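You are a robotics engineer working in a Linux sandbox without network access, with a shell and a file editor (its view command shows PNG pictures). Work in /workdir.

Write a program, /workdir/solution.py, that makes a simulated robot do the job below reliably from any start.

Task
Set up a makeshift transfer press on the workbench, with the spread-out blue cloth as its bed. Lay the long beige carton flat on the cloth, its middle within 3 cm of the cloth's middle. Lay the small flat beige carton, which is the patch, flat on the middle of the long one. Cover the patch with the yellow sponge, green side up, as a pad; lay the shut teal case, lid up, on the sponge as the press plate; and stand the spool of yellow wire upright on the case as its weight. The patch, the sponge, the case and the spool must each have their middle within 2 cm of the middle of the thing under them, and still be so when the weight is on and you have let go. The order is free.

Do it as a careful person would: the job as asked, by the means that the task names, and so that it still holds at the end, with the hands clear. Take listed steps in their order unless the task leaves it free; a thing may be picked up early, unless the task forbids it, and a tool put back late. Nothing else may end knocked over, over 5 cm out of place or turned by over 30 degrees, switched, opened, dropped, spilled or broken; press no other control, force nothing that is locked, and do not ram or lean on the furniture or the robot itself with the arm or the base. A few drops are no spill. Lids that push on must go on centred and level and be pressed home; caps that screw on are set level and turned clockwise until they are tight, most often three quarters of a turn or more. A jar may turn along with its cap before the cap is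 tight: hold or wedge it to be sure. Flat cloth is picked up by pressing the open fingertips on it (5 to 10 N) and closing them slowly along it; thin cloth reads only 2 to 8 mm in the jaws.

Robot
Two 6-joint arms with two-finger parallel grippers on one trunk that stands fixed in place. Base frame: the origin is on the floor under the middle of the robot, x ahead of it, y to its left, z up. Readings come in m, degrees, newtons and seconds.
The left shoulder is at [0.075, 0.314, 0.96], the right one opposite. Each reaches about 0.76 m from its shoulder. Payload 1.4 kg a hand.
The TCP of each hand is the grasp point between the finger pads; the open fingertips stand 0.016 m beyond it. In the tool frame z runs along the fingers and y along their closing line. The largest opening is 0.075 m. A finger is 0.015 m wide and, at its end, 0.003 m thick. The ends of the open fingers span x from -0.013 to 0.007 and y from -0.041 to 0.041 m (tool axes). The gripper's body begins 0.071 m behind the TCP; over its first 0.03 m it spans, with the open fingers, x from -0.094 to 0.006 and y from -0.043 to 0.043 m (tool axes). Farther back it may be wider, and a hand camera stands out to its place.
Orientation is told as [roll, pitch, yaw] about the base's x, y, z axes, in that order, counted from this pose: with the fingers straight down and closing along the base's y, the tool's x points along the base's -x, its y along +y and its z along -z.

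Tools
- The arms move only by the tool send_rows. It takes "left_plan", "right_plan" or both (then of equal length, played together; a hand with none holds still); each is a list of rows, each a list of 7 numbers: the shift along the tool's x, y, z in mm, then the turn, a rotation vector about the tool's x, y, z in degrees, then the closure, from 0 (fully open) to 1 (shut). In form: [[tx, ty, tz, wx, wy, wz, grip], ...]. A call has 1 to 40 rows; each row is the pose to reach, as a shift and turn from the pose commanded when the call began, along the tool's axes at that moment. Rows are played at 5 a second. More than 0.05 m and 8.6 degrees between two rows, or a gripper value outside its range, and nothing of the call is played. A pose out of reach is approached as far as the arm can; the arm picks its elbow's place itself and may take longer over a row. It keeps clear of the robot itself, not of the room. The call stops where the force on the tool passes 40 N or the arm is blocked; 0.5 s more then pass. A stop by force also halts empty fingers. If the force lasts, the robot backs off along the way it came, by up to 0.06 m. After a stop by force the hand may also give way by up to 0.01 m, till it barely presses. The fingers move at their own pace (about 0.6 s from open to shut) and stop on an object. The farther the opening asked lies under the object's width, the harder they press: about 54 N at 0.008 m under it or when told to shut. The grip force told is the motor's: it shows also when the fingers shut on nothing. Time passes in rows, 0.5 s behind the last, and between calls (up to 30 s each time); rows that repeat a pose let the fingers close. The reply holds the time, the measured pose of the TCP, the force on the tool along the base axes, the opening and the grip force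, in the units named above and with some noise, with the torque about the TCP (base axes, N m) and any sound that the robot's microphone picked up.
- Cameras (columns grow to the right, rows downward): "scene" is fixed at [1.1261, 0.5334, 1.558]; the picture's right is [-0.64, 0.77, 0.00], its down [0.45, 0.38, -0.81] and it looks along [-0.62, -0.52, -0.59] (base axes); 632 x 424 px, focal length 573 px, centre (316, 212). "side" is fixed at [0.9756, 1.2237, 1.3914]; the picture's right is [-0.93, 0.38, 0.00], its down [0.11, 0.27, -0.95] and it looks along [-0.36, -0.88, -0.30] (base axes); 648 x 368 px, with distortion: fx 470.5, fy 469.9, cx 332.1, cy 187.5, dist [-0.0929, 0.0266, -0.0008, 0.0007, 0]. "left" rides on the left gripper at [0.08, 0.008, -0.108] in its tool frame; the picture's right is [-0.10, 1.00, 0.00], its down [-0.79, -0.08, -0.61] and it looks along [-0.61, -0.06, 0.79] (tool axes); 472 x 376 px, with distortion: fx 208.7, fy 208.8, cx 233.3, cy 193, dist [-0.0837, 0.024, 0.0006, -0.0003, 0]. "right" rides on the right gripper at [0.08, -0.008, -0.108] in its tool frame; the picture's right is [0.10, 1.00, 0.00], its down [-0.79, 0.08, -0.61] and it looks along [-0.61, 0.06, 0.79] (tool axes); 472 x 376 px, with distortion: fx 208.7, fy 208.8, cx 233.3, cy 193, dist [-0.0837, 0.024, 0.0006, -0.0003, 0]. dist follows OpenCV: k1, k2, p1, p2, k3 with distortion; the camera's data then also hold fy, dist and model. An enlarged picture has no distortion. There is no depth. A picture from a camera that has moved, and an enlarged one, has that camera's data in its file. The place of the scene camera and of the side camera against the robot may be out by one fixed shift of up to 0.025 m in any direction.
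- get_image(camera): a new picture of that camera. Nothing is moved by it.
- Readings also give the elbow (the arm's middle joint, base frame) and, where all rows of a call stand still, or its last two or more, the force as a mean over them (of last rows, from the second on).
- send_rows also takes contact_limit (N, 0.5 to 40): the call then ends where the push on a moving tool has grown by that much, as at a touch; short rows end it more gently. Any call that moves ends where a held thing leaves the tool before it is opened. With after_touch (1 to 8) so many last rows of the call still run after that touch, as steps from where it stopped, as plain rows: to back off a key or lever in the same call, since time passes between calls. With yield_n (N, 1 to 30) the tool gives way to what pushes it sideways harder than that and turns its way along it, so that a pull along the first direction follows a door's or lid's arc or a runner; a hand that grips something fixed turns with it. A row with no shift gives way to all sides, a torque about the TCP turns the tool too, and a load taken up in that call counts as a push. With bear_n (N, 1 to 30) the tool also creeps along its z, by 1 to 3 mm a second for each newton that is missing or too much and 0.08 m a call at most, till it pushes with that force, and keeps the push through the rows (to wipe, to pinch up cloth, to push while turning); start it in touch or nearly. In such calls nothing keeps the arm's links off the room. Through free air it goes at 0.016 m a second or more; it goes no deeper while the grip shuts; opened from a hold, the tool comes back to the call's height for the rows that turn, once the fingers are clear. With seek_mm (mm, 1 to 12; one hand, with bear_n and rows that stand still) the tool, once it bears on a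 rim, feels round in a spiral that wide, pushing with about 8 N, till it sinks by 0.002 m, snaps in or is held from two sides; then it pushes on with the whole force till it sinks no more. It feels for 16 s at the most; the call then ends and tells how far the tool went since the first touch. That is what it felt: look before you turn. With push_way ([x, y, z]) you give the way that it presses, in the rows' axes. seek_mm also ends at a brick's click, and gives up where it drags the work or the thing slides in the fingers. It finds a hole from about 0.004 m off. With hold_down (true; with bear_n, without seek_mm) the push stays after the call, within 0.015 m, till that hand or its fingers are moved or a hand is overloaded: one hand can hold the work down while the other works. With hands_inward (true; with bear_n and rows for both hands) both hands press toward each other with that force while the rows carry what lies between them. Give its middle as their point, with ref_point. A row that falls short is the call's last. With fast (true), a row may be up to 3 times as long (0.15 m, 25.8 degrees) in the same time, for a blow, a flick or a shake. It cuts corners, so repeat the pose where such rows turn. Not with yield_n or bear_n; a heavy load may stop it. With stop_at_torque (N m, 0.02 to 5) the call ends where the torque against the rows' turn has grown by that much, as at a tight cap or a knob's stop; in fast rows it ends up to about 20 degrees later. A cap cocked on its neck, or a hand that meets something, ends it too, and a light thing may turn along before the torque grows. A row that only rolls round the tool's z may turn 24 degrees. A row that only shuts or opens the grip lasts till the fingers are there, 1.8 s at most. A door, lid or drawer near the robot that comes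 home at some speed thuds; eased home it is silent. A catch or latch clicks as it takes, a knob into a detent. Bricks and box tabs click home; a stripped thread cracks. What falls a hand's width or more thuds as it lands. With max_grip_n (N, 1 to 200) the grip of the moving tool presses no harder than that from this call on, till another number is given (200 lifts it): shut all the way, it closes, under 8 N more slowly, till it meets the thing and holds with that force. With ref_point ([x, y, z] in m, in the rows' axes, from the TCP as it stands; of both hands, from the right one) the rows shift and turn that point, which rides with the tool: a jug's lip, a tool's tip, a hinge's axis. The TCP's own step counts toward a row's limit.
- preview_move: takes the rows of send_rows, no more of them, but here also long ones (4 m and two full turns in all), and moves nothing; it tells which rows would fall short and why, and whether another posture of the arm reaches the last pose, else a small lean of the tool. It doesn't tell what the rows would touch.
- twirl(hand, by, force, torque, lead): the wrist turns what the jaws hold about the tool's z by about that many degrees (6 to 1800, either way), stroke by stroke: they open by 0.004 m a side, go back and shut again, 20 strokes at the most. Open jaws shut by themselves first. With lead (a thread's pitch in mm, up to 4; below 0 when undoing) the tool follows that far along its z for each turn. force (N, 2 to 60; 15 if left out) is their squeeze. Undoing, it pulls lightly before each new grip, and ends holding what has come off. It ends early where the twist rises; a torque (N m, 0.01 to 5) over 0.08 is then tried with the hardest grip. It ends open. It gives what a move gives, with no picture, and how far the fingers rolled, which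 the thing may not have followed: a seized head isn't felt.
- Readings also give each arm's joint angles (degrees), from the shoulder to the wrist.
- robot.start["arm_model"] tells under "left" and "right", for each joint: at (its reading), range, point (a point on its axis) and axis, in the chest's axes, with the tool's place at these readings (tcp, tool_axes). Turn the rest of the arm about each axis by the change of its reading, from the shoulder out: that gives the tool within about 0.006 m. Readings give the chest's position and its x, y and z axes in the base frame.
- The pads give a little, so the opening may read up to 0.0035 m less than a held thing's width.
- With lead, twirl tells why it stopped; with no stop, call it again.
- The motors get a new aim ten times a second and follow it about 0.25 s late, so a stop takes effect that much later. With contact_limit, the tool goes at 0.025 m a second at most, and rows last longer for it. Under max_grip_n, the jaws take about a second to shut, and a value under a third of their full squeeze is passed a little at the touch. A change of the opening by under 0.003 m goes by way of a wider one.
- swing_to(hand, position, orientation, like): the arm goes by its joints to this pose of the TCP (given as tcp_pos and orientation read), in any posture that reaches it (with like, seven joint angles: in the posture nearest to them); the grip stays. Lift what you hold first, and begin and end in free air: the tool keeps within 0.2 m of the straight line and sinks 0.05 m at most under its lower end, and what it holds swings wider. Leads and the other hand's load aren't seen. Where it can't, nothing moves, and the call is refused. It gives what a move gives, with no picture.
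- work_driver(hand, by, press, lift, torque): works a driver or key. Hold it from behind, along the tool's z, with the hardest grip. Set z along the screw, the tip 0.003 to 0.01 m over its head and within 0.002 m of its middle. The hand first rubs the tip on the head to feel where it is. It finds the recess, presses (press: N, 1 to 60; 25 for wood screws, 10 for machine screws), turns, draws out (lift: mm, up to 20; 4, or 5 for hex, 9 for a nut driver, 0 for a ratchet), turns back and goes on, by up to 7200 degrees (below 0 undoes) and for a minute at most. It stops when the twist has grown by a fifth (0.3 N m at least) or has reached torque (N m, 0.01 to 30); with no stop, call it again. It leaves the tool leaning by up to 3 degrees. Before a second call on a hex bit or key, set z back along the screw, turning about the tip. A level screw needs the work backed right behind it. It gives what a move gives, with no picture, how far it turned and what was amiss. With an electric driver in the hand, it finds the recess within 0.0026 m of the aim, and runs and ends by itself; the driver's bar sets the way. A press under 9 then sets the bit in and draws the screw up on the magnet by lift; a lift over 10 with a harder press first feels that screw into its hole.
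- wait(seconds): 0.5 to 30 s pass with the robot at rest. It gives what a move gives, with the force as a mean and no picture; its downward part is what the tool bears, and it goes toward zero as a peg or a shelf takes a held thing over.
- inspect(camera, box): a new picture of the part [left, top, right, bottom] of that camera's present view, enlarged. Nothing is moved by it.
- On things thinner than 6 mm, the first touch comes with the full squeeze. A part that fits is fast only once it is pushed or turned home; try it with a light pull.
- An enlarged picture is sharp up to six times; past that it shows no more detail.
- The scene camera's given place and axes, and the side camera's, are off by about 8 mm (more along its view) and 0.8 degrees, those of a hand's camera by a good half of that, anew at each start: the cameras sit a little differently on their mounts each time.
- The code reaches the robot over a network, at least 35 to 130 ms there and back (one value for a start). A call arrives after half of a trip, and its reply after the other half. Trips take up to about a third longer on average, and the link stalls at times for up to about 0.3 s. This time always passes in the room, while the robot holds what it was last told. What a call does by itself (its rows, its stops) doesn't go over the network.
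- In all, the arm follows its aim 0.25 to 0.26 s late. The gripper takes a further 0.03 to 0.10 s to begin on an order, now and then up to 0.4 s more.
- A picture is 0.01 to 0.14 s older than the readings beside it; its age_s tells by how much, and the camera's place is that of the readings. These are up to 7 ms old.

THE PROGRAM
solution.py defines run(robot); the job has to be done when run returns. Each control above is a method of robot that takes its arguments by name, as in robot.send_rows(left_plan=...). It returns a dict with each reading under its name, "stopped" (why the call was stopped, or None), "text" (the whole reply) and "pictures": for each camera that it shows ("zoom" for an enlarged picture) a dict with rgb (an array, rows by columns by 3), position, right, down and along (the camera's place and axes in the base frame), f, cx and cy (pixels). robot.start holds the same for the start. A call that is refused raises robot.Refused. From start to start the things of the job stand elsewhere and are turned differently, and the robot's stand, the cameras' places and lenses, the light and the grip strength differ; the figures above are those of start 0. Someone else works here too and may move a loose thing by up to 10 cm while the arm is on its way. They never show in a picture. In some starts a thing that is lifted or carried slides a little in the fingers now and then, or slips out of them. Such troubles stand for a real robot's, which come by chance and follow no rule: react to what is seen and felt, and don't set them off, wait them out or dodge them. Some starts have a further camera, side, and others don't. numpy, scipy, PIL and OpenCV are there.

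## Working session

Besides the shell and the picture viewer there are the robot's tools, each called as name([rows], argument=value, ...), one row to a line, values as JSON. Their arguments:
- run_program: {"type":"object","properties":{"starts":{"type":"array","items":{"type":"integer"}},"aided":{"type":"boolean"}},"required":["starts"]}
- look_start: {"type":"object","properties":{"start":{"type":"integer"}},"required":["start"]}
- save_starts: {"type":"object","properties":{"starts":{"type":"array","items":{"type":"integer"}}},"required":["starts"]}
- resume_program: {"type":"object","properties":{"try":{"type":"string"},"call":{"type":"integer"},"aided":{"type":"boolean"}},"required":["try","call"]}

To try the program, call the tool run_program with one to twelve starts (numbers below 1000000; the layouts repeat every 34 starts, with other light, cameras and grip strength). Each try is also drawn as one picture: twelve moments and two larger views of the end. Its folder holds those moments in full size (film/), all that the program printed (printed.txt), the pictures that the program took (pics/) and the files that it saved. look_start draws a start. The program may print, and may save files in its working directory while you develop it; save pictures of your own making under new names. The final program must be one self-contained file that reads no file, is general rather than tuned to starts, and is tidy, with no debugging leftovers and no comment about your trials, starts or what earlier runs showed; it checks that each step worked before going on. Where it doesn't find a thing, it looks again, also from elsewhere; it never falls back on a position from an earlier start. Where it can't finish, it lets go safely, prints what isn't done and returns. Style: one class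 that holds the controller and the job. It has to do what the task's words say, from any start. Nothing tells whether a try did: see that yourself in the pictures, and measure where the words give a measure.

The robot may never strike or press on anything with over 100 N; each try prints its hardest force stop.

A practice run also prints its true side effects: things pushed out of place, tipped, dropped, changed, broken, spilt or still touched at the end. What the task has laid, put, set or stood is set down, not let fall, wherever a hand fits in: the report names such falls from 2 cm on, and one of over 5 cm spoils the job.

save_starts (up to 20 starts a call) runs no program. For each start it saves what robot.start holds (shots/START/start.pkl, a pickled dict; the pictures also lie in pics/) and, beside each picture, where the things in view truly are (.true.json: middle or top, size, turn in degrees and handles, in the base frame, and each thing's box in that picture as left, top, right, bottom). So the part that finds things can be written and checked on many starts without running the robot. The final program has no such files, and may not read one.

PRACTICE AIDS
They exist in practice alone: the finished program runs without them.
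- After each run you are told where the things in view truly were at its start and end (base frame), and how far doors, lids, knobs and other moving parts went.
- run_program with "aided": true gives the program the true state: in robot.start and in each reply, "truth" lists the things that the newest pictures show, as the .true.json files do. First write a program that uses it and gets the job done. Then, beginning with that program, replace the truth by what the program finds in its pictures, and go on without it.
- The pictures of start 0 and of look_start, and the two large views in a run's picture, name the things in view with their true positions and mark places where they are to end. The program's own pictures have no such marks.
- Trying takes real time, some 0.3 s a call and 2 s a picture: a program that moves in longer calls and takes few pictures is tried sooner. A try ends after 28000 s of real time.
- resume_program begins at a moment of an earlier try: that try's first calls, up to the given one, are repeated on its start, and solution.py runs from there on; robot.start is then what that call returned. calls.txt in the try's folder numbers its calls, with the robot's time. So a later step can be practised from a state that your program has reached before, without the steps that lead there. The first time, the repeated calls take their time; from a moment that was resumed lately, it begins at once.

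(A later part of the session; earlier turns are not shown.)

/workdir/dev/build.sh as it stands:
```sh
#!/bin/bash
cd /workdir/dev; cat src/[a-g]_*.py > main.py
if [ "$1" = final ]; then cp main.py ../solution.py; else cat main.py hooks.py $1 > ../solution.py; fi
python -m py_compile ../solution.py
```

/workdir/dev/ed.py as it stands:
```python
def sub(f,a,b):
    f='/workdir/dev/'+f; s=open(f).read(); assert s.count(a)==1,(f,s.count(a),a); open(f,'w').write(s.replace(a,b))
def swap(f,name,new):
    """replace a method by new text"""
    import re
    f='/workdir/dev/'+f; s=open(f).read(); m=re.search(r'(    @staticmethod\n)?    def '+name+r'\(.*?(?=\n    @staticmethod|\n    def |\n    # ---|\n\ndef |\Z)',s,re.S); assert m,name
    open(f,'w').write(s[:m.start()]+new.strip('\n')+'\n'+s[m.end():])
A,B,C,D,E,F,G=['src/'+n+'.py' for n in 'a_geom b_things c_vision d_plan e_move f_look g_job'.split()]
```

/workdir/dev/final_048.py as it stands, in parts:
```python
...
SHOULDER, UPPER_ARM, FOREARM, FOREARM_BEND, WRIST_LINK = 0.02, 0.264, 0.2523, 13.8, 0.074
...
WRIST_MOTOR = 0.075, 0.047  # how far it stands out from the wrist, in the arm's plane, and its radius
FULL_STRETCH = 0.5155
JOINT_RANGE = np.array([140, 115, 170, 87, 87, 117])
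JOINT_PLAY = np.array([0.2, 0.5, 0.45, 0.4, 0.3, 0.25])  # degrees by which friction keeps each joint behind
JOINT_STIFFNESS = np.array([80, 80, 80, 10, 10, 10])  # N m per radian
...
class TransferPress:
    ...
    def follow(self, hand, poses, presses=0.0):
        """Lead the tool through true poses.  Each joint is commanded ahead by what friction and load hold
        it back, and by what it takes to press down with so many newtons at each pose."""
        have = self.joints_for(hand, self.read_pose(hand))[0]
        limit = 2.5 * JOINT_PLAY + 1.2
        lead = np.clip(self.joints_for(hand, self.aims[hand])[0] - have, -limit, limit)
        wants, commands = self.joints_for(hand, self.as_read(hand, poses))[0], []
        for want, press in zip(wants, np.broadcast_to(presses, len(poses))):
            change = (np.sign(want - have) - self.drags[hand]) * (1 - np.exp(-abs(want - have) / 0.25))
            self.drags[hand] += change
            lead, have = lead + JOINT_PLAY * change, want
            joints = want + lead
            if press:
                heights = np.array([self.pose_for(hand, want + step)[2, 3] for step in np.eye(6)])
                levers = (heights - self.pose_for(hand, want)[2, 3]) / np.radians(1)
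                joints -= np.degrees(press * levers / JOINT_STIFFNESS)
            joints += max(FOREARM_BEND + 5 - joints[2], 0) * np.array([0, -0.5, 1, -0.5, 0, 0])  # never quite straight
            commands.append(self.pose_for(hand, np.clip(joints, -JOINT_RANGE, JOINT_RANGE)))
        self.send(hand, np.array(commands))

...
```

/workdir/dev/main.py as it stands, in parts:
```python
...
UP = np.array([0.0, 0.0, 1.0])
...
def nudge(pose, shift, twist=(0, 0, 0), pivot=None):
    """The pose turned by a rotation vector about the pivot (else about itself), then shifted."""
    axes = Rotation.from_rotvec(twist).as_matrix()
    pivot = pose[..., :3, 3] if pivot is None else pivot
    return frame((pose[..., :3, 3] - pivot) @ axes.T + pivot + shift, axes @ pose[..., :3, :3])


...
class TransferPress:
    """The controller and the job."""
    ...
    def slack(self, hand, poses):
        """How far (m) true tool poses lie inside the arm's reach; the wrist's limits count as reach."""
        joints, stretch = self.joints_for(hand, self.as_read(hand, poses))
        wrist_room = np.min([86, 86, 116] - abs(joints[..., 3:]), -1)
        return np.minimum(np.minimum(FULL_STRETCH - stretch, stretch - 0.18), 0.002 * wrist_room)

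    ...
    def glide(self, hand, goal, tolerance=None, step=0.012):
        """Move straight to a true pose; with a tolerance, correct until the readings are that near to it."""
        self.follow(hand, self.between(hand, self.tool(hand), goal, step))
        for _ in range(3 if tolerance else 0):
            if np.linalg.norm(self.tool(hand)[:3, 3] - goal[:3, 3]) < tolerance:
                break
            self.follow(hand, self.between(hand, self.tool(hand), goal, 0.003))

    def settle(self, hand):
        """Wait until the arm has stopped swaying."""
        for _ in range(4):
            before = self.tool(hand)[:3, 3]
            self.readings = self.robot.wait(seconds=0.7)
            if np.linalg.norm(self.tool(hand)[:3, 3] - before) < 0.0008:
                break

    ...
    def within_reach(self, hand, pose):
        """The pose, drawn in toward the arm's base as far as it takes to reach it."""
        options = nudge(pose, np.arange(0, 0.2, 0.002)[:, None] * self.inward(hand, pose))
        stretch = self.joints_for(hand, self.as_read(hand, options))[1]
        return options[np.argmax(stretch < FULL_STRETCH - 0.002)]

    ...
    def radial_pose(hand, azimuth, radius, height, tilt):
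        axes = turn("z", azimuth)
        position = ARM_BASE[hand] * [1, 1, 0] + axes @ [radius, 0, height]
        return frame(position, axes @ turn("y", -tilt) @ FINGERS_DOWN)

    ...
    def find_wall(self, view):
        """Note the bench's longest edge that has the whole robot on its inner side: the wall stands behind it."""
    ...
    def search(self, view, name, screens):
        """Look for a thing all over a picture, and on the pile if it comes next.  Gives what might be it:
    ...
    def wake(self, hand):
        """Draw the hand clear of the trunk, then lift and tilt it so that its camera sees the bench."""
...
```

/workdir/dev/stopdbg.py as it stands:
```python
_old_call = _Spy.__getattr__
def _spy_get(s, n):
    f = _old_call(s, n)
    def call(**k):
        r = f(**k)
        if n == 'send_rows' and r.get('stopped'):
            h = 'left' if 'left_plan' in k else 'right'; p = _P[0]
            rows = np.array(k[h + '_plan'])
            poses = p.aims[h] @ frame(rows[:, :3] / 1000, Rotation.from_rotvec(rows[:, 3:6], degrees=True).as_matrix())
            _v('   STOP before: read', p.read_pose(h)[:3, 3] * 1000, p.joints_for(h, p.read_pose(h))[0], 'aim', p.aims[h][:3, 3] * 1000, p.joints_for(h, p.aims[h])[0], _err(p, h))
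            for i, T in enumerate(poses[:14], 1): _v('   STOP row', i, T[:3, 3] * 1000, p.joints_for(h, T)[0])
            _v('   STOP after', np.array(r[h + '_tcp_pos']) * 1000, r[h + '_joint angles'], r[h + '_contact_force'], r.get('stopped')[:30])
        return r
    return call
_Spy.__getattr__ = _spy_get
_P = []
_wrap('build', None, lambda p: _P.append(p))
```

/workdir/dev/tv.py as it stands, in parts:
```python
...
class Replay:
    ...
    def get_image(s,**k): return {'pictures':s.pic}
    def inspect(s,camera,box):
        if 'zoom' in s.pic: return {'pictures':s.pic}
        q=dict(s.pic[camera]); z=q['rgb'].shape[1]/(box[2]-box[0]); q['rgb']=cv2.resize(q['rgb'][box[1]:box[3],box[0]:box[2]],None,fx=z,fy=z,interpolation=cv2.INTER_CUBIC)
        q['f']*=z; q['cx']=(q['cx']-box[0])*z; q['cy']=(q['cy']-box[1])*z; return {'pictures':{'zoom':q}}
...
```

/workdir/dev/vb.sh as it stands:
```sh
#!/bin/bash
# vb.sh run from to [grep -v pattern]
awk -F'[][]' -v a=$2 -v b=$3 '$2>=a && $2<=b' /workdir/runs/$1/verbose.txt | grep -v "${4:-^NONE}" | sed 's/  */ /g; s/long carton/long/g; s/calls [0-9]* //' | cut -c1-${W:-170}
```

run_program(starts=[436], aided=true)

```text
start 436: the program ran to its end; ended at 89 s after 49 calls; force stops 3, the hardest at 40 N; side effects: none; picture: runs/051_start436/film.png
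truly, at the start (base frame, m): test leads carton middle [0.705, 0.157, 0.908], turned 90.0 degrees; microfibre cloth middle [0.524, -0.069, 0.903], its own corners [[0.704, -0.224, 0.903], [0.677, 0.099, 0.904], [0.355, 0.079, 0.903], [0.381, -0.243, 0.905]], 100% lying open; bits carton middle [0.571, 0.162, 0.906], turned -25.0 degrees; sponge middle [0.572, -0.295, 0.916]; teal bit case middle [0.497, 0.155, 0.908], turned 90.0 degrees; small yellow wire spool middle [0.788, -0.322, 0.92], turned -158.0 degrees; bit case lid middle [0.497, 0.155, 0.921], turned 90.0 degrees
truly, at the end (base frame, m): test leads carton middle [0.705, 0.157, 0.908], turned 90.0 degrees; microfibre cloth middle [0.524, -0.069, 0.903], its own corners [[0.704, -0.224, 0.903], [0.677, 0.099, 0.904], [0.355, 0.079, 0.903], [0.381, -0.243, 0.905]], 100% lying open; bits carton middle [0.571, 0.162, 0.906], turned -25.0 degrees; sponge middle [0.572, -0.295, 0.916]; teal bit case middle [0.497, 0.155, 0.908], turned 90.0 degrees; small yellow wire spool middle [0.788, -0.322, 0.92], turned -158.0 degrees; bit case lid middle [0.497, 0.155, 0.921], turned 90.0 degrees
truly, parts that move: right steel bench drawer slides from 0 (shut) to 415 (open) mm: 0 at the start, 0 to 0 on the way, 0 at the end
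z 1.0273
14 8 0 bend 16.1 F 13 ok z 1.013
14 3 0 bend 16.7 F 16 ok z 1.022
14 6 4 bend 15.6 F 15 ok z 1.017
14 6 -4 bend 16.2 F 14 ok z 1.015
11 8 0 bend 12.4 F 12 ok z 1.018
11 3 0 bend 14.6 F 13 ok z 1.018
11 6 4 bend 10.8 F 5 ok z 1.019
11 6 -4 bend 12.1 F 12 ok z 1.016
9 8 0 bend 11.3 F 28 ok z 1.018
9 3 0 bend 9.1 F 11 ok z 1.003
9 6 4 bend 10.8 F 12 ok z 1.006
9 6 -4 bend 10.5 F 17 ok z 1.004
7 8 0 bend 11.4 F 20 ok z 1.023
7 3 0 bend 9.0 F 10 ok z 1.000
7 6 4 bend 9.5 F 17 ok z 1.009
7 6 -4 bend 11.3 F 8 ok z 1.016
5 8 0 STOP out STOP back z 1.008
5 3 0 bend 11.1 F 13 ok z 1.010
5 6 4 bend 11.5 F 13 ok z 1.018
5 6 -4 bend 8.6 F 26 STOP back z 1.007
```

```bash
cd /workdir/dev; python - <<'E'
from ed import *
sub(E,'''            joints += max(FOREARM_BEND + 5 - joints[2], 0) * np.array([0, -0.5, 1, -0.5, 0, 0])  # never quite straight
''','''            joints += max(FOREARM_BEND + LEAST_BEND - joints[2], 0) * np.array([0, -0.5, 1, -0.5, 0, 0])
''')
sub(B,'''FULL_STRETCH = 0.5155
''','''FULL_STRETCH = 0.5155
LEAST_BEND = 9  # degrees; with a straighter elbow, the joints' friction reads as a great force on the tool
''')
E
./build.sh stopdbg.py
```

```text
(no output)
```

run_program(starts=[2000,2001,2002,2003,2004,2005,2006,2007,2008,2009,2010,2011], aided=true)

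```text
start 2000: the program ran to its end; ended at 461 s after 277 calls; force stops 3, the hardest at 40 N; side effects: none; picture: runs/052_start2000/film.png
truly, at the start (base frame, m): test leads carton middle [0.705, 0.157, 0.908], turned 90.0 degrees; microfibre cloth middle [0.524, -0.069, 0.903], its own corners [[0.704, -0.224, 0.903], [0.677, 0.099, 0.904], [0.355, 0.079, 0.903], [0.381, -0.243, 0.905]], 100% lying open; bits carton middle [0.571, 0.162, 0.906], turned -25.0 degrees; sponge middle [0.572, -0.295, 0.916]; teal bit case middle [0.497, 0.155, 0.908], turned 90.0 degrees; small yellow wire spool middle [0.788, -0.322, 0.92], turned -158.0 degrees; bit case lid middle [0.497, 0.155, 0.921], turned 90.0 degrees
truly, at the end (base frame, m): test leads carton middle [0.526, -0.07, 0.913], turned 54.0 degrees; microfibre cloth middle [0.525, -0.07, 0.903], its own corners [[0.704, -0.224, 0.903], [0.677, 0.098, 0.904], [0.355, 0.078, 0.903], [0.382, -0.242, 0.905]], 100% lying open; bits carton middle [0.527, -0.07, 0.927], turned -62.0 degrees; sponge middle [0.529, -0.069, 0.948]; teal bit case middle [0.527, -0.074, 0.972], turned 54.0 degrees; small yellow wire spool middle [0.528, -0.069, 1.01], turned -126.0 degrees; bit case lid middle [0.527, -0.074, 0.985], turned 54.0 degrees
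truly, parts that move: right steel bench drawer slides from 0 (shut) to 415 (open) mm: 0 at the start, 0 to 0 on the way, 0 at the end
Looking again: the long carton is not where it was
Looking again: the left arm was stopped
Looking again: the left arm was stopped
Looking again: the left arm was stopped
The press is set up.

start 2001: the program ran to its end; ended at 323 s after 192 calls; force stops 0; side effects: none; picture: runs/052_start2001/film.png
truly, at the start (base frame, m): test leads carton middle [0.816, 0.13, 0.908], turned 90.0 degrees; microfibre cloth middle [0.574, -0.119, 0.903], its own corners [[0.754, -0.274, 0.903], [0.727, 0.049, 0.904], [0.405, 0.029, 0.903], [0.431, -0.293, 0.905]], 100% lying open; bits carton middle [0.655, 0.089, 0.906], turned -134.0 degrees; sponge middle [0.498, -0.405, 0.916]; teal bit case middle [0.476, 0.105, 0.908], turned 90.0 degrees; small yellow wire spool middle [0.618, -0.42, 0.92], turned -158.0 degrees; bit case lid middle [0.476, 0.105, 0.921], turned 90.0 degrees
truly, at the end (base frame, m): test leads carton middle [0.574, -0.116, 0.913], turned 50.0 degrees; microfibre cloth middle [0.574, -0.119, 0.903], its own corners [[0.754, -0.274, 0.903], [0.727, 0.049, 0.904], [0.405, 0.029, 0.903], [0.431, -0.293, 0.905]], 100% lying open; bits carton middle [0.573, -0.118, 0.927], turned -131.0 degrees; sponge middle [0.575, -0.114, 0.948]; teal bit case middle [0.578, -0.118, 0.972], turned 107.0 degrees; small yellow wire spool middle [0.576, -0.114, 1.01], turned -99.0 degrees; bit case lid middle [0.578, -0.117, 0.985], turned 107.0 degrees
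truly, parts that move: right steel bench drawer slides from 0 (shut) to 415 (open) mm: 0 at the start, 0 to 0 on the way, 0 at the end
Looking again: the patch lies otherwise than thought
The press is set up.

start 2002: the program ran to its end; ended at 361 s after 213 calls; force stops 0; side effects: none; picture: runs/052_start2002/film.png
truly, at the start (base frame, m): test leads carton middle [0.594, 0.376, 0.908], turned 135.0 degrees; microfibre cloth middle [0.526, -0.067, 0.903], its own corners [[0.762, -0.049, 0.903], [0.515, 0.16, 0.904], [0.301, -0.082, 0.903], [0.547, -0.291, 0.905]], 100% lying open; bits carton middle [0.421, 0.134, 0.906], turned 22.0 degrees; sponge middle [0.67, -0.231, 0.916]; teal bit case middle [0.366, 0.091, 0.908], turned 135.0 degrees; small yellow wire spool middle [0.832, -0.235, 0.92], turned -100.0 degrees; bit case lid middle [0.366, 0.091, 0.921], turned 135.0 degrees
truly, at the end (base frame, m): test leads carton middle [0.53, -0.063, 0.913], turned 49.0 degrees; microfibre cloth middle [0.526, -0.067, 0.903], its own corners [[0.762, -0.049, 0.903], [0.515, 0.16, 0.904], [0.301, -0.082, 0.903], [0.547, -0.291, 0.905]], 100% lying open; bits carton middle [0.531, -0.063, 0.927], turned 30.0 degrees; sponge middle [0.533, -0.061, 0.948]; teal bit case middle [0.538, -0.061, 0.972], turned 119.0 degrees; small yellow wire spool middle [0.529, -0.064, 1.01], turned -76.0 degrees; bit case lid middle [0.538, -0.061, 0.985], turned 119.0 degrees
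truly, parts that move: right steel bench drawer slides from 0 (shut) to 415 (open) mm: 0 at the start, 0 to 0 on the way, 0 at the end; parts scale tare button slides from 0 (shut) to 2 (open) mm: -0 at the start, -0 to -0 on the way, -0 at the end
Looking again: the spool slipped out of the fingers
The press is set up.

start 2003: the program ran to its end; ended at 261 s after 164 calls; force stops 0; side effects: none; picture: runs/052_start2003/film.png
truly, at the start (base frame, m): test leads carton middle [0.735, 0.156, 0.908], turned 90.0 degrees; microfibre cloth middle [0.474, -0.069, 0.903], its own corners [[0.654, -0.224, 0.903], [0.627, 0.099, 0.904], [0.305, 0.079, 0.903], [0.331, -0.243, 0.905]], 100% lying open; bits carton middle [0.5, 0.131, 0.906], turned -86.0 degrees; sponge middle [0.504, -0.364, 0.916]; teal bit case middle [0.416, 0.155, 0.908], turned 90.0 degrees; small yellow wire spool middle [0.725, -0.258, 0.92], turned -58.0 degrees; bit case lid middle [0.416, 0.155, 0.921], turned 90.0 degrees
truly, at the end (base frame, m): test leads carton middle [0.479, -0.072, 0.913], turned 54.0 degrees; microfibre cloth middle [0.474, -0.069, 0.903], its own corners [[0.654, -0.224, 0.903], [0.627, 0.099, 0.904], [0.305, 0.079, 0.903], [0.331, -0.243, 0.905]], 100% lying open; bits carton middle [0.48, -0.071, 0.927], turned -128.0 degrees; sponge middle [0.478, -0.067, 0.948]; teal bit case middle [0.48, -0.068, 0.972], turned 51.0 degrees; small yellow wire spool middle [0.477, -0.068, 1.01], turned -25.0 degrees; bit case lid middle [0.48, -0.068, 0.985], turned 51.0 degrees
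truly, parts that move: right steel bench drawer slides from 0 (shut) to 415 (open) mm: 0 at the start, 0 to 0 on the way, 0 at the end
The press is set up.

start 2004: the program ran to its end; ended at 249 s after 159 calls; force stops 0; side effects: none; picture: runs/052_start2004/film.png
truly, at the start (base frame, m): test leads carton middle [0.666, 0.16, 0.908], turned 90.0 degrees; microfibre cloth middle [0.474, -0.069, 0.903], its own corners [[0.654, -0.224, 0.903], [0.627, 0.099, 0.904], [0.305, 0.079, 0.903], [0.331, -0.243, 0.905]], 100% lying open; bits carton middle [0.526, 0.143, 0.906], turned -80.0 degrees; sponge middle [0.361, -0.336, 0.916]; teal bit case middle [0.389, 0.155, 0.908], turned 90.0 degrees; small yellow wire spool middle [0.694, -0.262, 0.92], turned 159.0 degrees; bit case lid middle [0.389, 0.155, 0.921], turned 90.0 degrees
truly, at the end (base frame, m): test leads carton middle [0.472, -0.065, 0.913], turned 52.0 degrees; microfibre cloth middle [0.474, -0.069, 0.903], its own corners [[0.654, -0.224, 0.903], [0.627, 0.099, 0.904], [0.305, 0.079, 0.903], [0.331, -0.243, 0.905]], 100% lying open; bits carton middle [0.472, -0.065, 0.927], turned -128.0 degrees; sponge middle [0.472, -0.062, 0.948]; teal bit case middle [0.473, -0.066, 0.972], turned 51.0 degrees; small yellow wire spool middle [0.476, -0.062, 1.01], turned -174.0 degrees; bit case lid middle [0.473, -0.066, 0.985], turned 51.0 degrees
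truly, parts that move: right steel bench drawer slides from 0 (shut) to 415 (open) mm: 0 at the start, 0 to 0 on the way, 0 at the end
The press is set up.

start 2005: the program ran to its end; ended at 281 s after 174 calls; force stops 0; side effects: none; picture: runs/052_start2005/film.png
truly, at the start (base frame, m): test leads carton middle [0.732, 0.135, 0.908], turned 90.0 degrees; microfibre cloth middle [0.474, -0.069, 0.903], its own corners [[0.654, -0.224, 0.903], [0.627, 0.099, 0.904], [0.305, 0.079, 0.903], [0.331, -0.243, 0.905]], 100% lying open; bits carton middle [0.564, 0.131, 0.906], turned 52.0 degrees; sponge middle [0.609, -0.389, 0.916]; teal bit case middle [0.486, 0.155, 0.908], turned 90.0 degrees; small yellow wire spool middle [0.75, -0.253, 0.92], turned 157.0 degrees; bit case lid middle [0.486, 0.155, 0.921], turned 90.0 degrees; right steel bench drawer middle [0.721, 0.016, 0.778], slid to 0.0 (shut 0.0, open 0.415)
truly, at the end (base frame, m): test leads carton middle [0.474, -0.075, 0.913], turned 46.0 degrees; microfibre cloth middle [0.474, -0.069, 0.903], its own corners [[0.654, -0.224, 0.903], [0.627, 0.099, 0.904], [0.305, 0.079, 0.903], [0.331, -0.243, 0.905]], 100% lying open; bits carton middle [0.472, -0.074, 0.927], turned 45.0 degrees; sponge middle [0.471, -0.072, 0.948]; teal bit case middle [0.474, -0.078, 0.972], turned 46.0 degrees; small yellow wire spool middle [0.472, -0.074, 1.01], turned -171.0 degrees; bit case lid middle [0.474, -0.078, 0.985], turned 46.0 degrees
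truly, parts that move: right steel bench drawer slides from 0 (shut) to 415 (open) mm: 0 at the start, 0 to 0 on the way, 0 at the end
The press is set up.

start 2006: the program ran to its end; ended at 371 s after 213 calls; force stops 0; side effects: none; picture: runs/052_start2006/film.png
truly, at the start (base frame, m): test leads carton middle [0.544, 0.354, 0.908], turned 135.0 degrees; microfibre cloth middle [0.526, 0.004, 0.903], its own corners [[0.762, 0.021, 0.903], [0.515, 0.231, 0.904], [0.301, -0.011, 0.903], [0.547, -0.22, 0.905]], 100% lying open; bits carton middle [0.378, 0.233, 0.906], turned 50.0 degrees; sponge middle [0.788, -0.185, 0.916]; teal bit case middle [0.327, 0.122, 0.908], turned 135.0 degrees; small yellow wire spool middle [0.672, -0.164, 0.92], turned -128.0 degrees; bit case lid middle [0.327, 0.122, 0.921], turned 135.0 degrees
truly, at the end (base frame, m): test leads carton middle [0.523, 0.013, 0.913], turned 54.0 degrees; microfibre cloth middle [0.526, 0.003, 0.903], its own corners [[0.762, 0.021, 0.903], [0.515, 0.23, 0.904], [0.301, -0.011, 0.903], [0.547, -0.22, 0.905]], 100% lying open; bits carton middle [0.523, 0.014, 0.927], turned 54.0 degrees; sponge middle [0.521, 0.014, 0.948]; teal bit case middle [0.523, 0.014, 0.972], turned 126.0 degrees; small yellow wire spool middle [0.517, 0.015, 1.01], turned -105.0 degrees; bit case lid middle [0.523, 0.014, 0.985], turned 126.0 degrees
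truly, parts that move: right steel bench drawer slides from 0 (shut) to 415 (open) mm: 0 at the start, 0 to 0 on the way, 0 at the end
Looking again: the sponge lies otherwise than thought
The press is set up.

start 2007: the program ran to its end; ended at 294 s after 180 calls; force stops 0; side effects: none; picture: runs/052_start2007/film.png
truly, at the start (base frame, m): test leads carton middle [0.741, 0.067, 0.908], turned 90.0 degrees; microfibre cloth middle [0.474, -0.069, 0.903], its own corners [[0.654, -0.224, 0.903], [0.627, 0.099, 0.904], [0.305, 0.079, 0.903], [0.331, -0.243, 0.905]], 100% lying open; bits carton middle [0.556, 0.14, 0.906], turned -70.0 degrees; sponge middle [0.481, -0.404, 0.916]; teal bit case middle [0.445, 0.155, 0.908], turned 90.0 degrees; small yellow wire spool middle [0.73, -0.289, 0.92], turned -61.0 degrees; bit case lid middle [0.445, 0.155, 0.921], turned 90.0 degrees; right steel bench drawer middle [0.721, 0.016, 0.778], slid to 0.0 (shut 0.0, open 0.415)
truly, at the end (base frame, m): test leads carton middle [0.473, -0.069, 0.913], turned 49.0 degrees; microfibre cloth middle [0.474, -0.069, 0.903], its own corners [[0.654, -0.224, 0.903], [0.627, 0.099, 0.904], [0.305, 0.079, 0.903], [0.331, -0.243, 0.905]], 100% lying open; bits carton middle [0.473, -0.067, 0.927], turned -130.0 degrees; sponge middle [0.469, -0.061, 0.948]; teal bit case middle [0.466, -0.061, 0.972], turned 50.0 degrees; small yellow wire spool middle [0.467, -0.06, 1.01], turned -32.0 degrees; bit case lid middle [0.465, -0.061, 0.985], turned 50.0 degrees
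truly, parts that move: right steel bench drawer slides from 0 (shut) to 415 (open) mm: 0 at the start, 0 to 0 on the way, 0 at the end
The press is set up.

start 2008: the program ran to its end; ended at 300 s after 174 calls; force stops 0; side effects: none; picture: runs/052_start2008/film.png
truly, at the start (base frame, m): test leads carton middle [0.685, 0.03, 0.908], turned 90.0 degrees; microfibre cloth middle [0.474, -0.169, 0.903], its own corners [[0.654, -0.324, 0.903], [0.627, -0.001, 0.904], [0.305, -0.021, 0.903], [0.331, -0.343, 0.905]], 100% lying open; bits carton middle [0.559, 0.043, 0.906], turned 20.0 degrees; sponge middle [0.405, -0.496, 0.916]; teal bit case middle [0.463, 0.055, 0.908], turned 90.0 degrees; small yellow wire spool middle [0.717, -0.323, 0.92], turned 107.0 degrees; bit case lid middle [0.463, 0.055, 0.921], turned 90.0 degrees
truly, at the end (base frame, m): test leads carton middle [0.473, -0.162, 0.913], turned 44.0 degrees; microfibre cloth middle [0.474, -0.169, 0.903], its own corners [[0.654, -0.324, 0.903], [0.627, -0.001, 0.904], [0.305, -0.021, 0.903], [0.331, -0.343, 0.905]], 100% lying open; bits carton middle [0.473, -0.163, 0.927], turned 20.0 degrees; sponge middle [0.477, -0.159, 0.948]; teal bit case middle [0.476, -0.163, 0.972], turned 110.0 degrees; small yellow wire spool middle [0.471, -0.162, 1.01], turned 130.0 degrees; bit case lid middle [0.476, -0.163, 0.985], turned 110.0 degrees
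truly, parts that move: right steel bench drawer slides from 0 (shut) to 415 (open) mm: 0 at the start, 0 to 0 on the way, 0 at the end
The press is set up.

start 2009: the program ran to its end; ended at 291 s after 195 calls; force stops 0; side effects: none; picture: runs/052_start2009/film.png
truly, at the start (base frame, m): test leads carton middle [0.698, 0.131, 0.908], turned 90.0 degrees; microfibre cloth middle [0.474, -0.069, 0.903], its own corners [[0.654, -0.224, 0.903], [0.627, 0.099, 0.904], [0.305, 0.079, 0.903], [0.331, -0.243, 0.905]], 100% lying open; bits carton middle [0.546, 0.199, 0.906], turned 96.0 degrees; sponge middle [0.418, -0.368, 0.916]; teal bit case middle [0.423, 0.155, 0.908], turned 90.0 degrees; small yellow wire spool middle [0.701, -0.38, 0.92], turned -52.0 degrees; bit case lid middle [0.423, 0.155, 0.921], turned 90.0 degrees; right steel bench drawer middle [0.721, 0.016, 0.778], slid to 0.0 (shut 0.0, open 0.415)
truly, at the end (base frame, m): test leads carton middle [0.473, -0.069, 0.913], turned 49.0 degrees; microfibre cloth middle [0.474, -0.069, 0.903], its own corners [[0.654, -0.224, 0.903], [0.627, 0.099, 0.904], [0.305, 0.079, 0.903], [0.331, -0.243, 0.905]], 100% lying open; bits carton middle [0.474, -0.072, 0.927], turned 49.0 degrees; sponge middle [0.468, -0.068, 0.948]; teal bit case middle [0.468, -0.07, 0.972], turned 49.0 degrees; small yellow wire spool middle [0.465, -0.069, 1.01], turned -19.0 degrees; bit case lid middle [0.468, -0.07, 0.985], turned 49.0 degrees
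truly, parts that move: right steel bench drawer slides from 0 (shut) to 415 (open) mm: 0 at the start, 0 to 0 on the way, 0 at the end
The press is set up.

start 2010: the program ran to its end; ended at 311 s after 185 calls; force stops 0; side effects: none; picture: runs/052_start2010/film.png
truly, at the start (base frame, m): test leads carton middle [0.609, 0.317, 0.908], turned 135.0 degrees; microfibre cloth middle [0.526, -0.067, 0.903], its own corners [[0.762, -0.049, 0.903], [0.515, 0.16, 0.904], [0.301, -0.082, 0.903], [0.547, -0.291, 0.905]], 100% lying open; bits carton middle [0.443, 0.201, 0.906], turned -168.0 degrees; sponge middle [0.676, -0.315, 0.916]; teal bit case middle [0.349, 0.073, 0.908], turned 135.0 degrees; small yellow wire spool middle [0.806, -0.133, 0.92], turned 143.0 degrees; bit case lid middle [0.349, 0.073, 0.921], turned 135.0 degrees; right steel bench drawer middle [0.64, 0.167, 0.778], slid to 0.0 (shut 0.0, open 0.415); pliers middle [0.771, 0.295, 0.908], turned 165.0 degrees
truly, at the end (base frame, m): test leads carton middle [0.53, -0.071, 0.913], turned 48.0 degrees; microfibre cloth middle [0.526, -0.067, 0.903], its own corners [[0.762, -0.049, 0.903], [0.515, 0.16, 0.904], [0.301, -0.082, 0.903], [0.547, -0.291, 0.905]], 100% lying open; bits carton middle [0.527, -0.071, 0.927], turned 139.0 degrees; sponge middle [0.527, -0.067, 0.948]; teal bit case middle [0.53, -0.07, 0.972], turned 118.0 degrees; small yellow wire spool middle [0.524, -0.067, 1.01], turned 153.0 degrees; bit case lid middle [0.53, -0.07, 0.985], turned 118.0 degrees
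truly, parts that move: right steel bench drawer slides from 0 (shut) to 415 (open) mm: 0 at the start, 0 to 0 on the way, 0 at the end; parts scale tare button slides from 0 (shut) to 2 (open) mm: -0 at the start, -0 to -0 on the way, -0 at the end
The press is set up.

start 2011: the program ran to its end; ended at 311 s after 195 calls; force stops 0; side effects: none; picture: runs/052_start2011/film.png
truly, at the start (base frame, m): test leads carton middle [0.83, 0.187, 0.908], turned 90.0 degrees; microfibre cloth middle [0.574, -0.069, 0.903], its own corners [[0.754, -0.224, 0.903], [0.727, 0.099, 0.904], [0.405, 0.079, 0.903], [0.431, -0.243, 0.905]], 100% lying open; bits carton middle [0.646, 0.122, 0.906], turned -90.0 degrees; sponge middle [0.559, -0.344, 0.916]; teal bit case middle [0.572, 0.155, 0.908], turned 90.0 degrees; small yellow wire spool middle [0.75, -0.33, 0.92], turned 97.0 degrees; bit case lid middle [0.572, 0.155, 0.921], turned 90.0 degrees
truly, at the end (base frame, m): test leads carton middle [0.574, -0.071, 0.913], turned 54.0 degrees; microfibre cloth middle [0.574, -0.069, 0.903], its own corners [[0.754, -0.224, 0.903], [0.728, 0.099, 0.904], [0.405, 0.079, 0.903], [0.431, -0.243, 0.905]], 100% lying open; bits carton middle [0.571, -0.072, 0.927], turned -127.0 degrees; sponge middle [0.573, -0.07, 0.948]; teal bit case middle [0.572, -0.074, 0.972], turned 54.0 degrees; small yellow wire spool middle [0.572, -0.071, 1.01], turned 117.0 degrees; bit case lid middle [0.572, -0.074, 0.985], turned 54.0 degrees
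truly, parts that move: right steel bench drawer slides from 0 (shut) to 415 (open) mm: 0 at the start, 0 to 0 on the way, 0 at the end
The press is set up.
```

```bash
cd /workdir/dev; grep -n 'STOP\|RAISED\|==' ../runs/052_start2000/verbose.txt | sed 's/  */ /g' | grep -v 'move RAISED' | cut -c1-200 | head -75
```

```text
11:[7] == move ['long carton'] clock 9.9 real 10
12:[7] == pick ['long carton'] clock 9.9 real 10
21:[17] pick RAISED Setback('the long carton is not where it was')
30:[22] == move ['long carton'] clock 35.7 real 33
31:[22] == move ['patch', False] clock 35.7 real 33
32:[22] == pick ['patch'] clock 35.7 real 33
45:[34] == put ['left', False] clock 56.5 real 51
65:[50] == move ['long carton'] clock 83.1 real 78
66:[50] == pick ['long carton'] clock 83.1 real 78
72:[59] STOP before: read [720.5 170.1 964.2] [-12.9 62.2 29.6 32.7 8.9 -7. ] aim [726.3 171. 979.5] [-12.7 62.2 27.9 31.9 8.8 -6.7] err [-14.7 18.7 -22.2] [-0.9 4.1 0.9]
73:[59] STOP row 1 [728.2 170.5 978.5] [-12.7 62.5 27.8 31.3 8.8 -6.7]
74:[59] STOP row 2 [731. 169.6 976.3] [-12.7 63.1 27.5 30.5 8.8 -6.7]
75:[59] STOP row 3 [733.4 168.6 975.5] [-12.7 63.5 27.2 29.9 8.8 -6.7]
76:[59] STOP row 4 [735.3 167.9 975.9] [-12.7 63.8 26.9 29.4 8.7 -6.7]
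77:[59] STOP row 5 [735.9 167.7 976.2] [-12.8 63.9 26.8 29.2 8.7 -6.7]
78:[59] STOP after [718.3 169.8 944.6] [12.9, 64.3, 0.0, 28.6, 33.9, 98.9, 7.0] [13.5, -3.3, 1.0] stopped in row 1 (left hand): 
79:[60] glide RAISED Setback('the left arm was stopped')
80:[60] pick RAISED Setback('the left arm was stopped')
84:[62] STOP before: read [689.2 175. 997. ] [-13.1 57.2 28.6 42.9 8.9 -7.1] aim [ 694.5 173.2 1012.4] [-13.2 57.4 26.3 42.5 9.2 -7.2] err [-14.7 18.7 -22.2] [-0.9 4.1 0.9]
85:[62] STOP row 1 [ 694.8 173.1 1013.1] [-13.2 57.4 26.2 42.4 9.2 -7.2]
86:[62] STOP row 2 [ 695.8 172.9 1014.8] [-13.2 57.4 26.1 42.1 9.2 -7.2]
87:[62] STOP row 3 [ 697. 172.6 1017.1] [-13.2 57.4 25.9 41.9 9.2 -7.2]
88:[62] STOP row 4 [ 698.3 172.3 1019.3] [-13.2 57.5 25.5 41.6 9.2 -7.2]
89:[62] STOP row 5 [ 699.6 172. 1021.2] [-13.2 57.7 25.1 41.4 9.3 -7.2]
90:[62] STOP row 6 [ 700.7 171.8 1022.5] [-13.2 57.8 24.7 41.2 9.3 -7.3]
91:[62] STOP row 7 [ 701.8 171.5 1023.6] [-13.2 58. 24.3 41.1 9.3 -7.3]
92:[62] STOP row 8 [ 702.6 171.3 1024.4] [-13.2 58.2 24. 41. 9.3 -7.3]
93:[62] STOP row 9 [ 703.1 171.2 1025. ] [-13.2 58.3 23.8 41. 9.3 -7.3]
94:[62] STOP row 10 [ 703.3 171.1 1025.2] [-13.2 58.3 23.7 41. 9.3 -7.3]
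95:[62] STOP after [686. 176.6 969.8] [13.0, 59.7, 0.0, 27.9, 44.7, 98.9, 7.1] [8.6, -2.3, 1.3] stopped in row 2 (left hand): 
96:[63] glide RAISED Setback('the left arm was stopped')
104:[65] == move ['long carton'] clock 108.9 real 99
105:[65] == slide ['long carton'] clock 108.9 real 99
123:[84] == move ['long carton'] clock 146.7 real 132
124:[84] == pick ['long carton'] clock 146.7 real 132
136:[98] STOP before: read [714.9 176.7 990.2] [-12.7 62.1 23.9 38.5 10.9 -10.8] aim [707.9 179.7 963.1] [-12.5 63.3 24.9 40.5 10.9 -10.8] err [ -9.2 15. -18.7] [0.8 4.3 3.1]
137:[98] STOP row 1 [707.5 179.8 961.8] [-12.5 63.3 25.1 40.5 10.9 -10.8]
138:[98] STOP row 2 [706.6 179.9 958.9] [-12.6 63.3 25.5 40.5 10.9 -10.8]
139:[98] STOP row 3 [705.6 180.1 955.7] [-12.6 63.3 25.9 40.5 10.9 -10.8]
140:[98] STOP row 4 [704.7 180.2 952.8] [-12.6 63.4 26.3 40.5 10.9 -10.8]
141:[98] STOP row 5 [703.8 180.3 950.2] [-12.6 63.4 26.6 40.6 10.9 -10.8]
142:[98] STOP row 6 [702.9 180.4 947.6] [-12.6 63.4 26.9 40.7 10.9 -10.8]
143:[98] STOP row 7 [702. 180.5 945. ] [-12.6 63.5 27.1 40.8 10.9 -10.8]
144:[98] STOP row 8 [701.1 180.6 942.4] [-12.6 63.6 27.3 40.9 10.9 -10.8]
145:[98] STOP row 9 [700.3 180.7 940.2] [-12.6 63.6 27.5 41. 10.9 -10.8]
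146:[98] STOP row 10 [699.7 180.8 938.3] [-12.6 63.7 27.6 41.1 10.9 -10.8]
147:[98] STOP row 11 [699.2 180.8 936.8] [-12.6 63.8 27.7 41.2 10.9 -10.8]
148:[98] STOP row 12 [698.9 180.8 935.9] [-12.6 63.8 27.8 41.2 10.9 -10.8]
149:[98] STOP row 13 [698.8 180.9 935.6] [-12.6 63.8 27.8 41.2 10.9 -10.8]
150:[98] STOP after [703.1 178.4 936.7] [12.7, 64.0, 0.0, 27.9, 39.7, 100.7, 10.9] [12.9, -3.6, 2.7] stopped in row 4 (left hand): 
151:[99] glide RAISED Setback('the left arm was stopped')
152:[99] pick RAISED Setback('the left arm was stopped')
155:[102] == put ['left', False] clock 178.7 real 159
175:[118] == move ['long carton'] clock 205.3 real 192
176:[118] == pick ['long carton'] clock 205.3 real 192
188:[127] == put ['left', True] clock 223.2 real 218
208:[144] == move ['patch'] clock 245.3 real 256
209:[144] == pick ['patch'] clock 245.3 real 256
227:[164] == put ['right', True] clock 272.8 real 285
251:[183] == move ['sponge'] clock 299.6 real 314
252:[183] == pick ['sponge'] clock 299.6 real 314
264:[192] == put ['right', True] clock 315.5 real 334
291:[208] == move ['case'] clock 337.8 real 377
292:[208] == pick ['case'] clock 337.8 real 377
304:[217] == put ['left', True] clock 353.3 real 388
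334:[237] == move ['spool'] clock 383.1 real 428
335:[237] == slide ['spool'] clock 383.1 real 428
353:[251] == move ['spool'] clock 417.6 real 452
354:[251] == pick ['spool'] clock 417.6 real 452
366:[260] == put ['right', True] clock 434.8 real 464
```

```bash
cd /workdir/dev; W=150 ./vb.sh 052_start2000 50 101 'STOP\|TRUE\|!!'; python - <<'E'
import re,glob,numpy as np
rows=[]
for f in glob.glob('/workdir/runs/0[45]*/verbose.txt'):
    for l in open(f):
        m=re.search(r'slack (-?\d+) F \[(.*?)\]',l)
        if m: rows.append((int(m[1]),np.linalg.norm(eval(m[2]))))
r=np.array(rows)
for a,b in [(-20,0),(0,2),(2,3),(3,4),(4,6),(6,9),(9,13),(13,20),(20,40)]:
    s=r[(r[:,0]>=a)&(r[:,0]<b),1]
    if len(s): print(a,b,len(s),np.percentile(s,[50,90,99,100]).round(0))
E
grep -l 'passed its limit' ../runs/0[345]*/verbose.txt
```

```text
[50] survey [522.4 -65.3] [0.524, -0.069, 0.903] []
[50] == move ['long'] clock 83.1 real 78
[50] == pick ['long'] clock 83.1 real 78
[50] grip left (0.0, 10) 0.0751 0.0
[51] travel left [694.2 186.7 998.4] y179 t52.0 miss [ 1.7 -0.9 10.2] slack 4 F [-6.9, 2.2, -1.9] gap 0.0751
[55] look left True err [-14.7 18.7 -22.2] [-0.9 4.1 0.9] {'long': 0.96}
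[60] glide RAISED Setback('the left arm was stopped')
[60] pick RAISED Setback('the left arm was stopped')
[60] move RAISED Setback('the left arm was stopped')
[60] grip left (0.0,) 0.0751 0.0
[63] glide RAISED Setback('the left arm was stopped')
[64] travel left [ 310. 300.3 1080. ] y-180 t28.0 miss [ 1.6 -0.4 1.8] slack 30 F [2.9, -1.0, 4.3] gap 0.0751
[65] survey [522.4 -65.2] [0.524, -0.069, 0.903] []
[65] == move ['long'] clock 108.9 real 99
[65] == slide ['long'] clock 108.9 real 99
[66] grip left (1.0, 10) 0.0 0.1
[67] travel left [ 675. 172.7 1007.3] y109 t65.0 miss [0. 0.5 0. ] slack 35 F [-4.9, 3.1, -0.5] gap 0.0
[69] look left True err [ -0.1 12.3 -16. ] [2.4 5.7 1.1] {'long': 0.93}
[71] glide left [703.1 173.3 946. ] y112 t65.0 miss [1. 0.1 2.3] slack 52 F [-2.6, 0.8, -1.8] gap 0.0
[73] look left True err [ 1.1 8.2 -17.6] [2.1 5.7 1.4] {'long': 0.96}
[76] glide left [711.4 174.7 930.3] y113 t65.0 miss [-0. 0.5 0.1] slack 50 F [-7.3, 1.9, -0.2] gap 0.0
[78] glide left [664. 175.6 977.1] y112 t65.6 miss [-2.8 -0.1 -8.4] slack 82 F [-0.4, 0.2, -3.0] gap 0.0
[79] travel left [ 310. 300.3 1080. ] y-180 t28.0 miss [-0.4 -0.4 4.6] slack 33 F [0.4, -1.1, -0.4] gap 0.0
[80] grip left (0.0,) 0.0747 0.0
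[84] survey [522.4 -65.3] [0.524, -0.069, 0.903] []
[84] == move ['long'] clock 146.7 real 132
[84] == pick ['long'] clock 146.7 real 132
[84] grip left (0.0, 10) 0.0747 0.0
[85] travel left [679.4 188.6 998.8] y-177 t49.0 miss [-1.6 -0.7 -4.8] slack 13 F [-9.8, 3.5, -4.1] gap 0.0747
[88] look left True err [ -4.5 19.4 -17. ] [1. 4.1 2.8] {'long': 0.9}
[89] glide left [699.2 191.6 946. ] y180 t49.0 miss [ 2.2 -1.3 -0.4] slack 7 F [-8.9, 1.6, -2.8] gap 0.0747
[91] look left True err [ -9.2 15. -18.7] [0.8 4.3 3.1] {'long': 0.98}
[91] grip left (0.0,) 0.0747 0.0
[95] glide left [699.5 191.7 918.8] y180 t49.0 miss [-0.8 1.8 -3.9] slack 13 F [5.7, -1.3, 3.1] gap 0.0747
[96] grip left (1.0, 30) 0.0488 28.7
[99] glide RAISED Setback('the left arm was stopped')
[99] pick RAISED Setback('the left arm was stopped')
[99] move RAISED Setback('the left arm was stopped')
-20 0 11 [ 6. 11. 13. 13.]
0 2 2 [ 9. 15. 16. 16.]
2 3 30 [ 7. 13. 13. 13.]
3 4 77 [ 8. 13. 15. 16.]
4 6 58 [ 8. 14. 19. 22.]
6 9 71 [ 9. 15. 17. 17.]
9 13 107 [ 9. 14. 17. 17.]
13 20 242 [ 8. 13. 16. 18.]
20 40 1423 [ 4.  9. 14. 16.]
../runs/046_start300/verbose.txt
../runs/047_start316/verbose.txt
../runs/052_start2000/verbose.txt
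```

```bash
cd /workdir/dev; cat > x11.py <<'E'
def run(robot):
    p = TransferPress(robot); h = 'left'
    p.find_wall(p.wholes['scene']); p.wake(h)
    def trace(tag, n=26):
        out = []; t0 = p.readings['clock']
        for _ in range(n):
            r = robot.get_image(camera='left') if False else robot.preview_move(left_plan=[[0] * 7])
            if 'left_tcp_pos' not in r: r = robot.inspect(camera='left', box=[0, 0, 8, 8])
            p.readings = r
            out.append(f"{r['clock'] - t0:.1f}:{(r['left_tcp_pos'][2] - p.aims[h][2, 3]) * 1000:.0f}/{r['left_contact_force'][0]:.0f}")
        print(tag, ' '.join(out))
    for radius in (0.66, 0.62):
        base = p.radial_pose(h, -11, radius, 0.99, 50)
        print('slack', p.slack(h, base))
        try:
            p.glide(h, base); p.settle(h)
            p.glide(h, nudge(base, -0.02 * UP), step=0.006); p.settle(h)
            p.glide(h, nudge(base, 0.015 * UP)); trace('up')
            p.glide(h, nudge(base, -0.02 * UP), step=0.006); trace('down')
        except Setback as s: print(s)
E
cat main.py x11.py > ../solution.py
```

```text
(no output)
```

run_program(starts=[2000], aided=true)

```text
start 2000: the program crashed; ended at 24 s after 14 calls; force stops 1, the hardest at 40 N; side effects: none; picture: runs/053_start2000/film.png
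truly, at the start (base frame, m): test leads carton middle [0.705, 0.157, 0.908], turned 90.0 degrees; microfibre cloth middle [0.524, -0.069, 0.903], its own corners [[0.704, -0.224, 0.903], [0.677, 0.099, 0.904], [0.355, 0.079, 0.903], [0.381, -0.243, 0.905]], 100% lying open; bits carton middle [0.571, 0.162, 0.906], turned -25.0 degrees; sponge middle [0.572, -0.295, 0.916]; teal bit case middle [0.497, 0.155, 0.908], turned 90.0 degrees; small yellow wire spool middle [0.788, -0.322, 0.92], turned -158.0 degrees; bit case lid middle [0.497, 0.155, 0.921], turned 90.0 degrees
truly, at the end (base frame, m): test leads carton middle [0.708, 0.156, 0.908], turned 90.0 degrees; microfibre cloth middle [0.524, -0.069, 0.903], its own corners [[0.704, -0.224, 0.903], [0.677, 0.099, 0.904], [0.355, 0.079, 0.903], [0.381, -0.243, 0.905]], 100% lying open; bits carton middle [0.571, 0.162, 0.906], turned -25.0 degrees; sponge middle [0.572, -0.295, 0.916]; teal bit case middle [0.497, 0.155, 0.908], turned 90.0 degrees; small yellow wire spool middle [0.788, -0.322, 0.92], turned -158.0 degrees; bit case lid middle [0.497, 0.155, 0.921], turned 90.0 degrees; right steel bench drawer middle [0.771, 0.016, 0.778], slid to 0.0 (shut 0.0, open 0.415); pliers middle [0.953, 0.014, 0.908], turned 120.0 degrees
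truly, parts that move: right steel bench drawer slides from 0 (shut) to 415 (open) mm: 0 at the start, 0 to 0 on the way, 0 at the end
slack -0.01553937359443125
the left arm was stopped
slack 0.020653790909120284
Traceback (most recent call last):
  File "solution.py", line 1393, in run
    p.glide(h, nudge(base, 0.015 * UP)); trace('up')
                                         ~~~~~^^^^^^
  File "solution.py", line 1385, in trace
    out.append(f"{r['clock'] - t0:.1f}:{(r['left_tcp_pos'][2] - p.aims[h][2, 3]) * 1000:.0f}/{r['left_contact_force'][0]:.0f}")
                  ~^^^^^^^^^
KeyError: 'clock'
```

```bash
cd /workdir/dev; cat > x11.py <<'E'
def run(robot):
    p = TransferPress(robot); h = 'left'
    p.find_wall(p.wholes['scene']); p.wake(h)
    def trace(tag, n=22):
        out = []; t0 = p.readings['clock']
        for _ in range(n):
            r = p.readings = robot.get_image(camera='left')
            out.append(f"{r['clock'] - t0:.1f}:{(r['left_tcp_pos'][2] - p.aims[h][2, 3]) * 1000:.0f}/{r['left_contact_force'][0]:.0f}")
        print(tag, ' '.join(out))
    for radius in (0.60, 0.635):
        base = p.radial_pose(h, -11, radius, 1.0, 50)
        print('slack', p.slack(h, base))
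        try:
            p.glide(h, base); p.settle(h)
            p.glide(h, nudge(base, -0.02 * UP), step=0.006); p.settle(h)
            p.glide(h, p.within_reach(h, nudge(base, 0.015 * UP))); trace('up')
            p.glide(h, nudge(base, -0.02 * UP), step=0.006); trace('down')
        except Setback as s: print(s)
E
cat main.py x11.py > ../solution.py
```

```text
(no output)
```

run_program(starts=[2000], aided=true)

```text
start 2000: the program crashed; ended at 18 s after 8 calls; force stops 0; side effects: none; picture: runs/054_start2000/film.png
truly, at the start (base frame, m): test leads carton middle [0.705, 0.157, 0.908], turned 90.0 degrees; microfibre cloth middle [0.524, -0.069, 0.903], its own corners [[0.704, -0.224, 0.903], [0.677, 0.099, 0.904], [0.355, 0.079, 0.903], [0.381, -0.243, 0.905]], 100% lying open; bits carton middle [0.571, 0.162, 0.906], turned -25.0 degrees; sponge middle [0.572, -0.295, 0.916]; teal bit case middle [0.497, 0.155, 0.908], turned 90.0 degrees; small yellow wire spool middle [0.788, -0.322, 0.92], turned -158.0 degrees; bit case lid middle [0.497, 0.155, 0.921], turned 90.0 degrees
truly, at the end (base frame, m): test leads carton middle [0.705, 0.157, 0.908], turned 90.0 degrees; microfibre cloth middle [0.524, -0.069, 0.903], its own corners [[0.704, -0.224, 0.903], [0.677, 0.099, 0.904], [0.355, 0.079, 0.903], [0.381, -0.243, 0.905]], 100% lying open; bits carton middle [0.571, 0.162, 0.906], turned -25.0 degrees; sponge middle [0.572, -0.295, 0.916]; teal bit case middle [0.497, 0.155, 0.908], turned 90.0 degrees; small yellow wire spool middle [0.788, -0.322, 0.92], turned -158.0 degrees; bit case lid middle [0.497, 0.155, 0.921], turned 90.0 degrees; right steel bench drawer middle [0.771, 0.016, 0.778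], slid to 0.0 (shut 0.0, open 0.415); pliers middle [0.953, 0.014, 0.908], turned 120.0 degrees
truly, parts that move: right steel bench drawer slides from 0 (shut) to 415 (open) mm: 0 at the start, 0 to 0 on the way, 0 at the end
slack 0.0338648790204793
Traceback (most recent call last):
  File "solution.py", line 1391, in run
    p.glide(h, p.within_reach(h, nudge(base, 0.015 * UP))); trace('up')
                                                            ~~~~~^^^^^^
  File "solution.py", line 1383, in trace
    out.append(f"{r['clock'] - t0:.1f}:{(r['left_tcp_pos'][2] - p.aims[h][2, 3]) * 1000:.0f}/{r['left_contact_force'][0]:.0f}")
                  ~^^^^^^^^^
KeyError: 'clock'
```

```bash
cd /workdir/dev; python - <<'E'
s=open('x11.py').read()
a=s.index("    def trace"); b=s.index("    for radius")
s=s[:a]+'''    def trace(tag, n=24):
        t0 = p.readings['clock']; z0 = (p.aims[h] @ p.mounts[h])[2, 3]; f = p.readings['left_contact_force']
        out = [f"{(robot.get_image(camera='left')['pictures']['left']['position'][2] - z0) * 1000:.0f}" for _ in range(n)]
        p.readings = robot.wait(seconds=0.5)
        print(tag, f, ' '.join(out), f"over {p.readings['clock'] - t0 - 0.5:.1f} s")
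'''+s[b:]
open('x11.py','w').write(s)
E
cat main.py x11.py > ../solution.py
```

```text
(no output)
```

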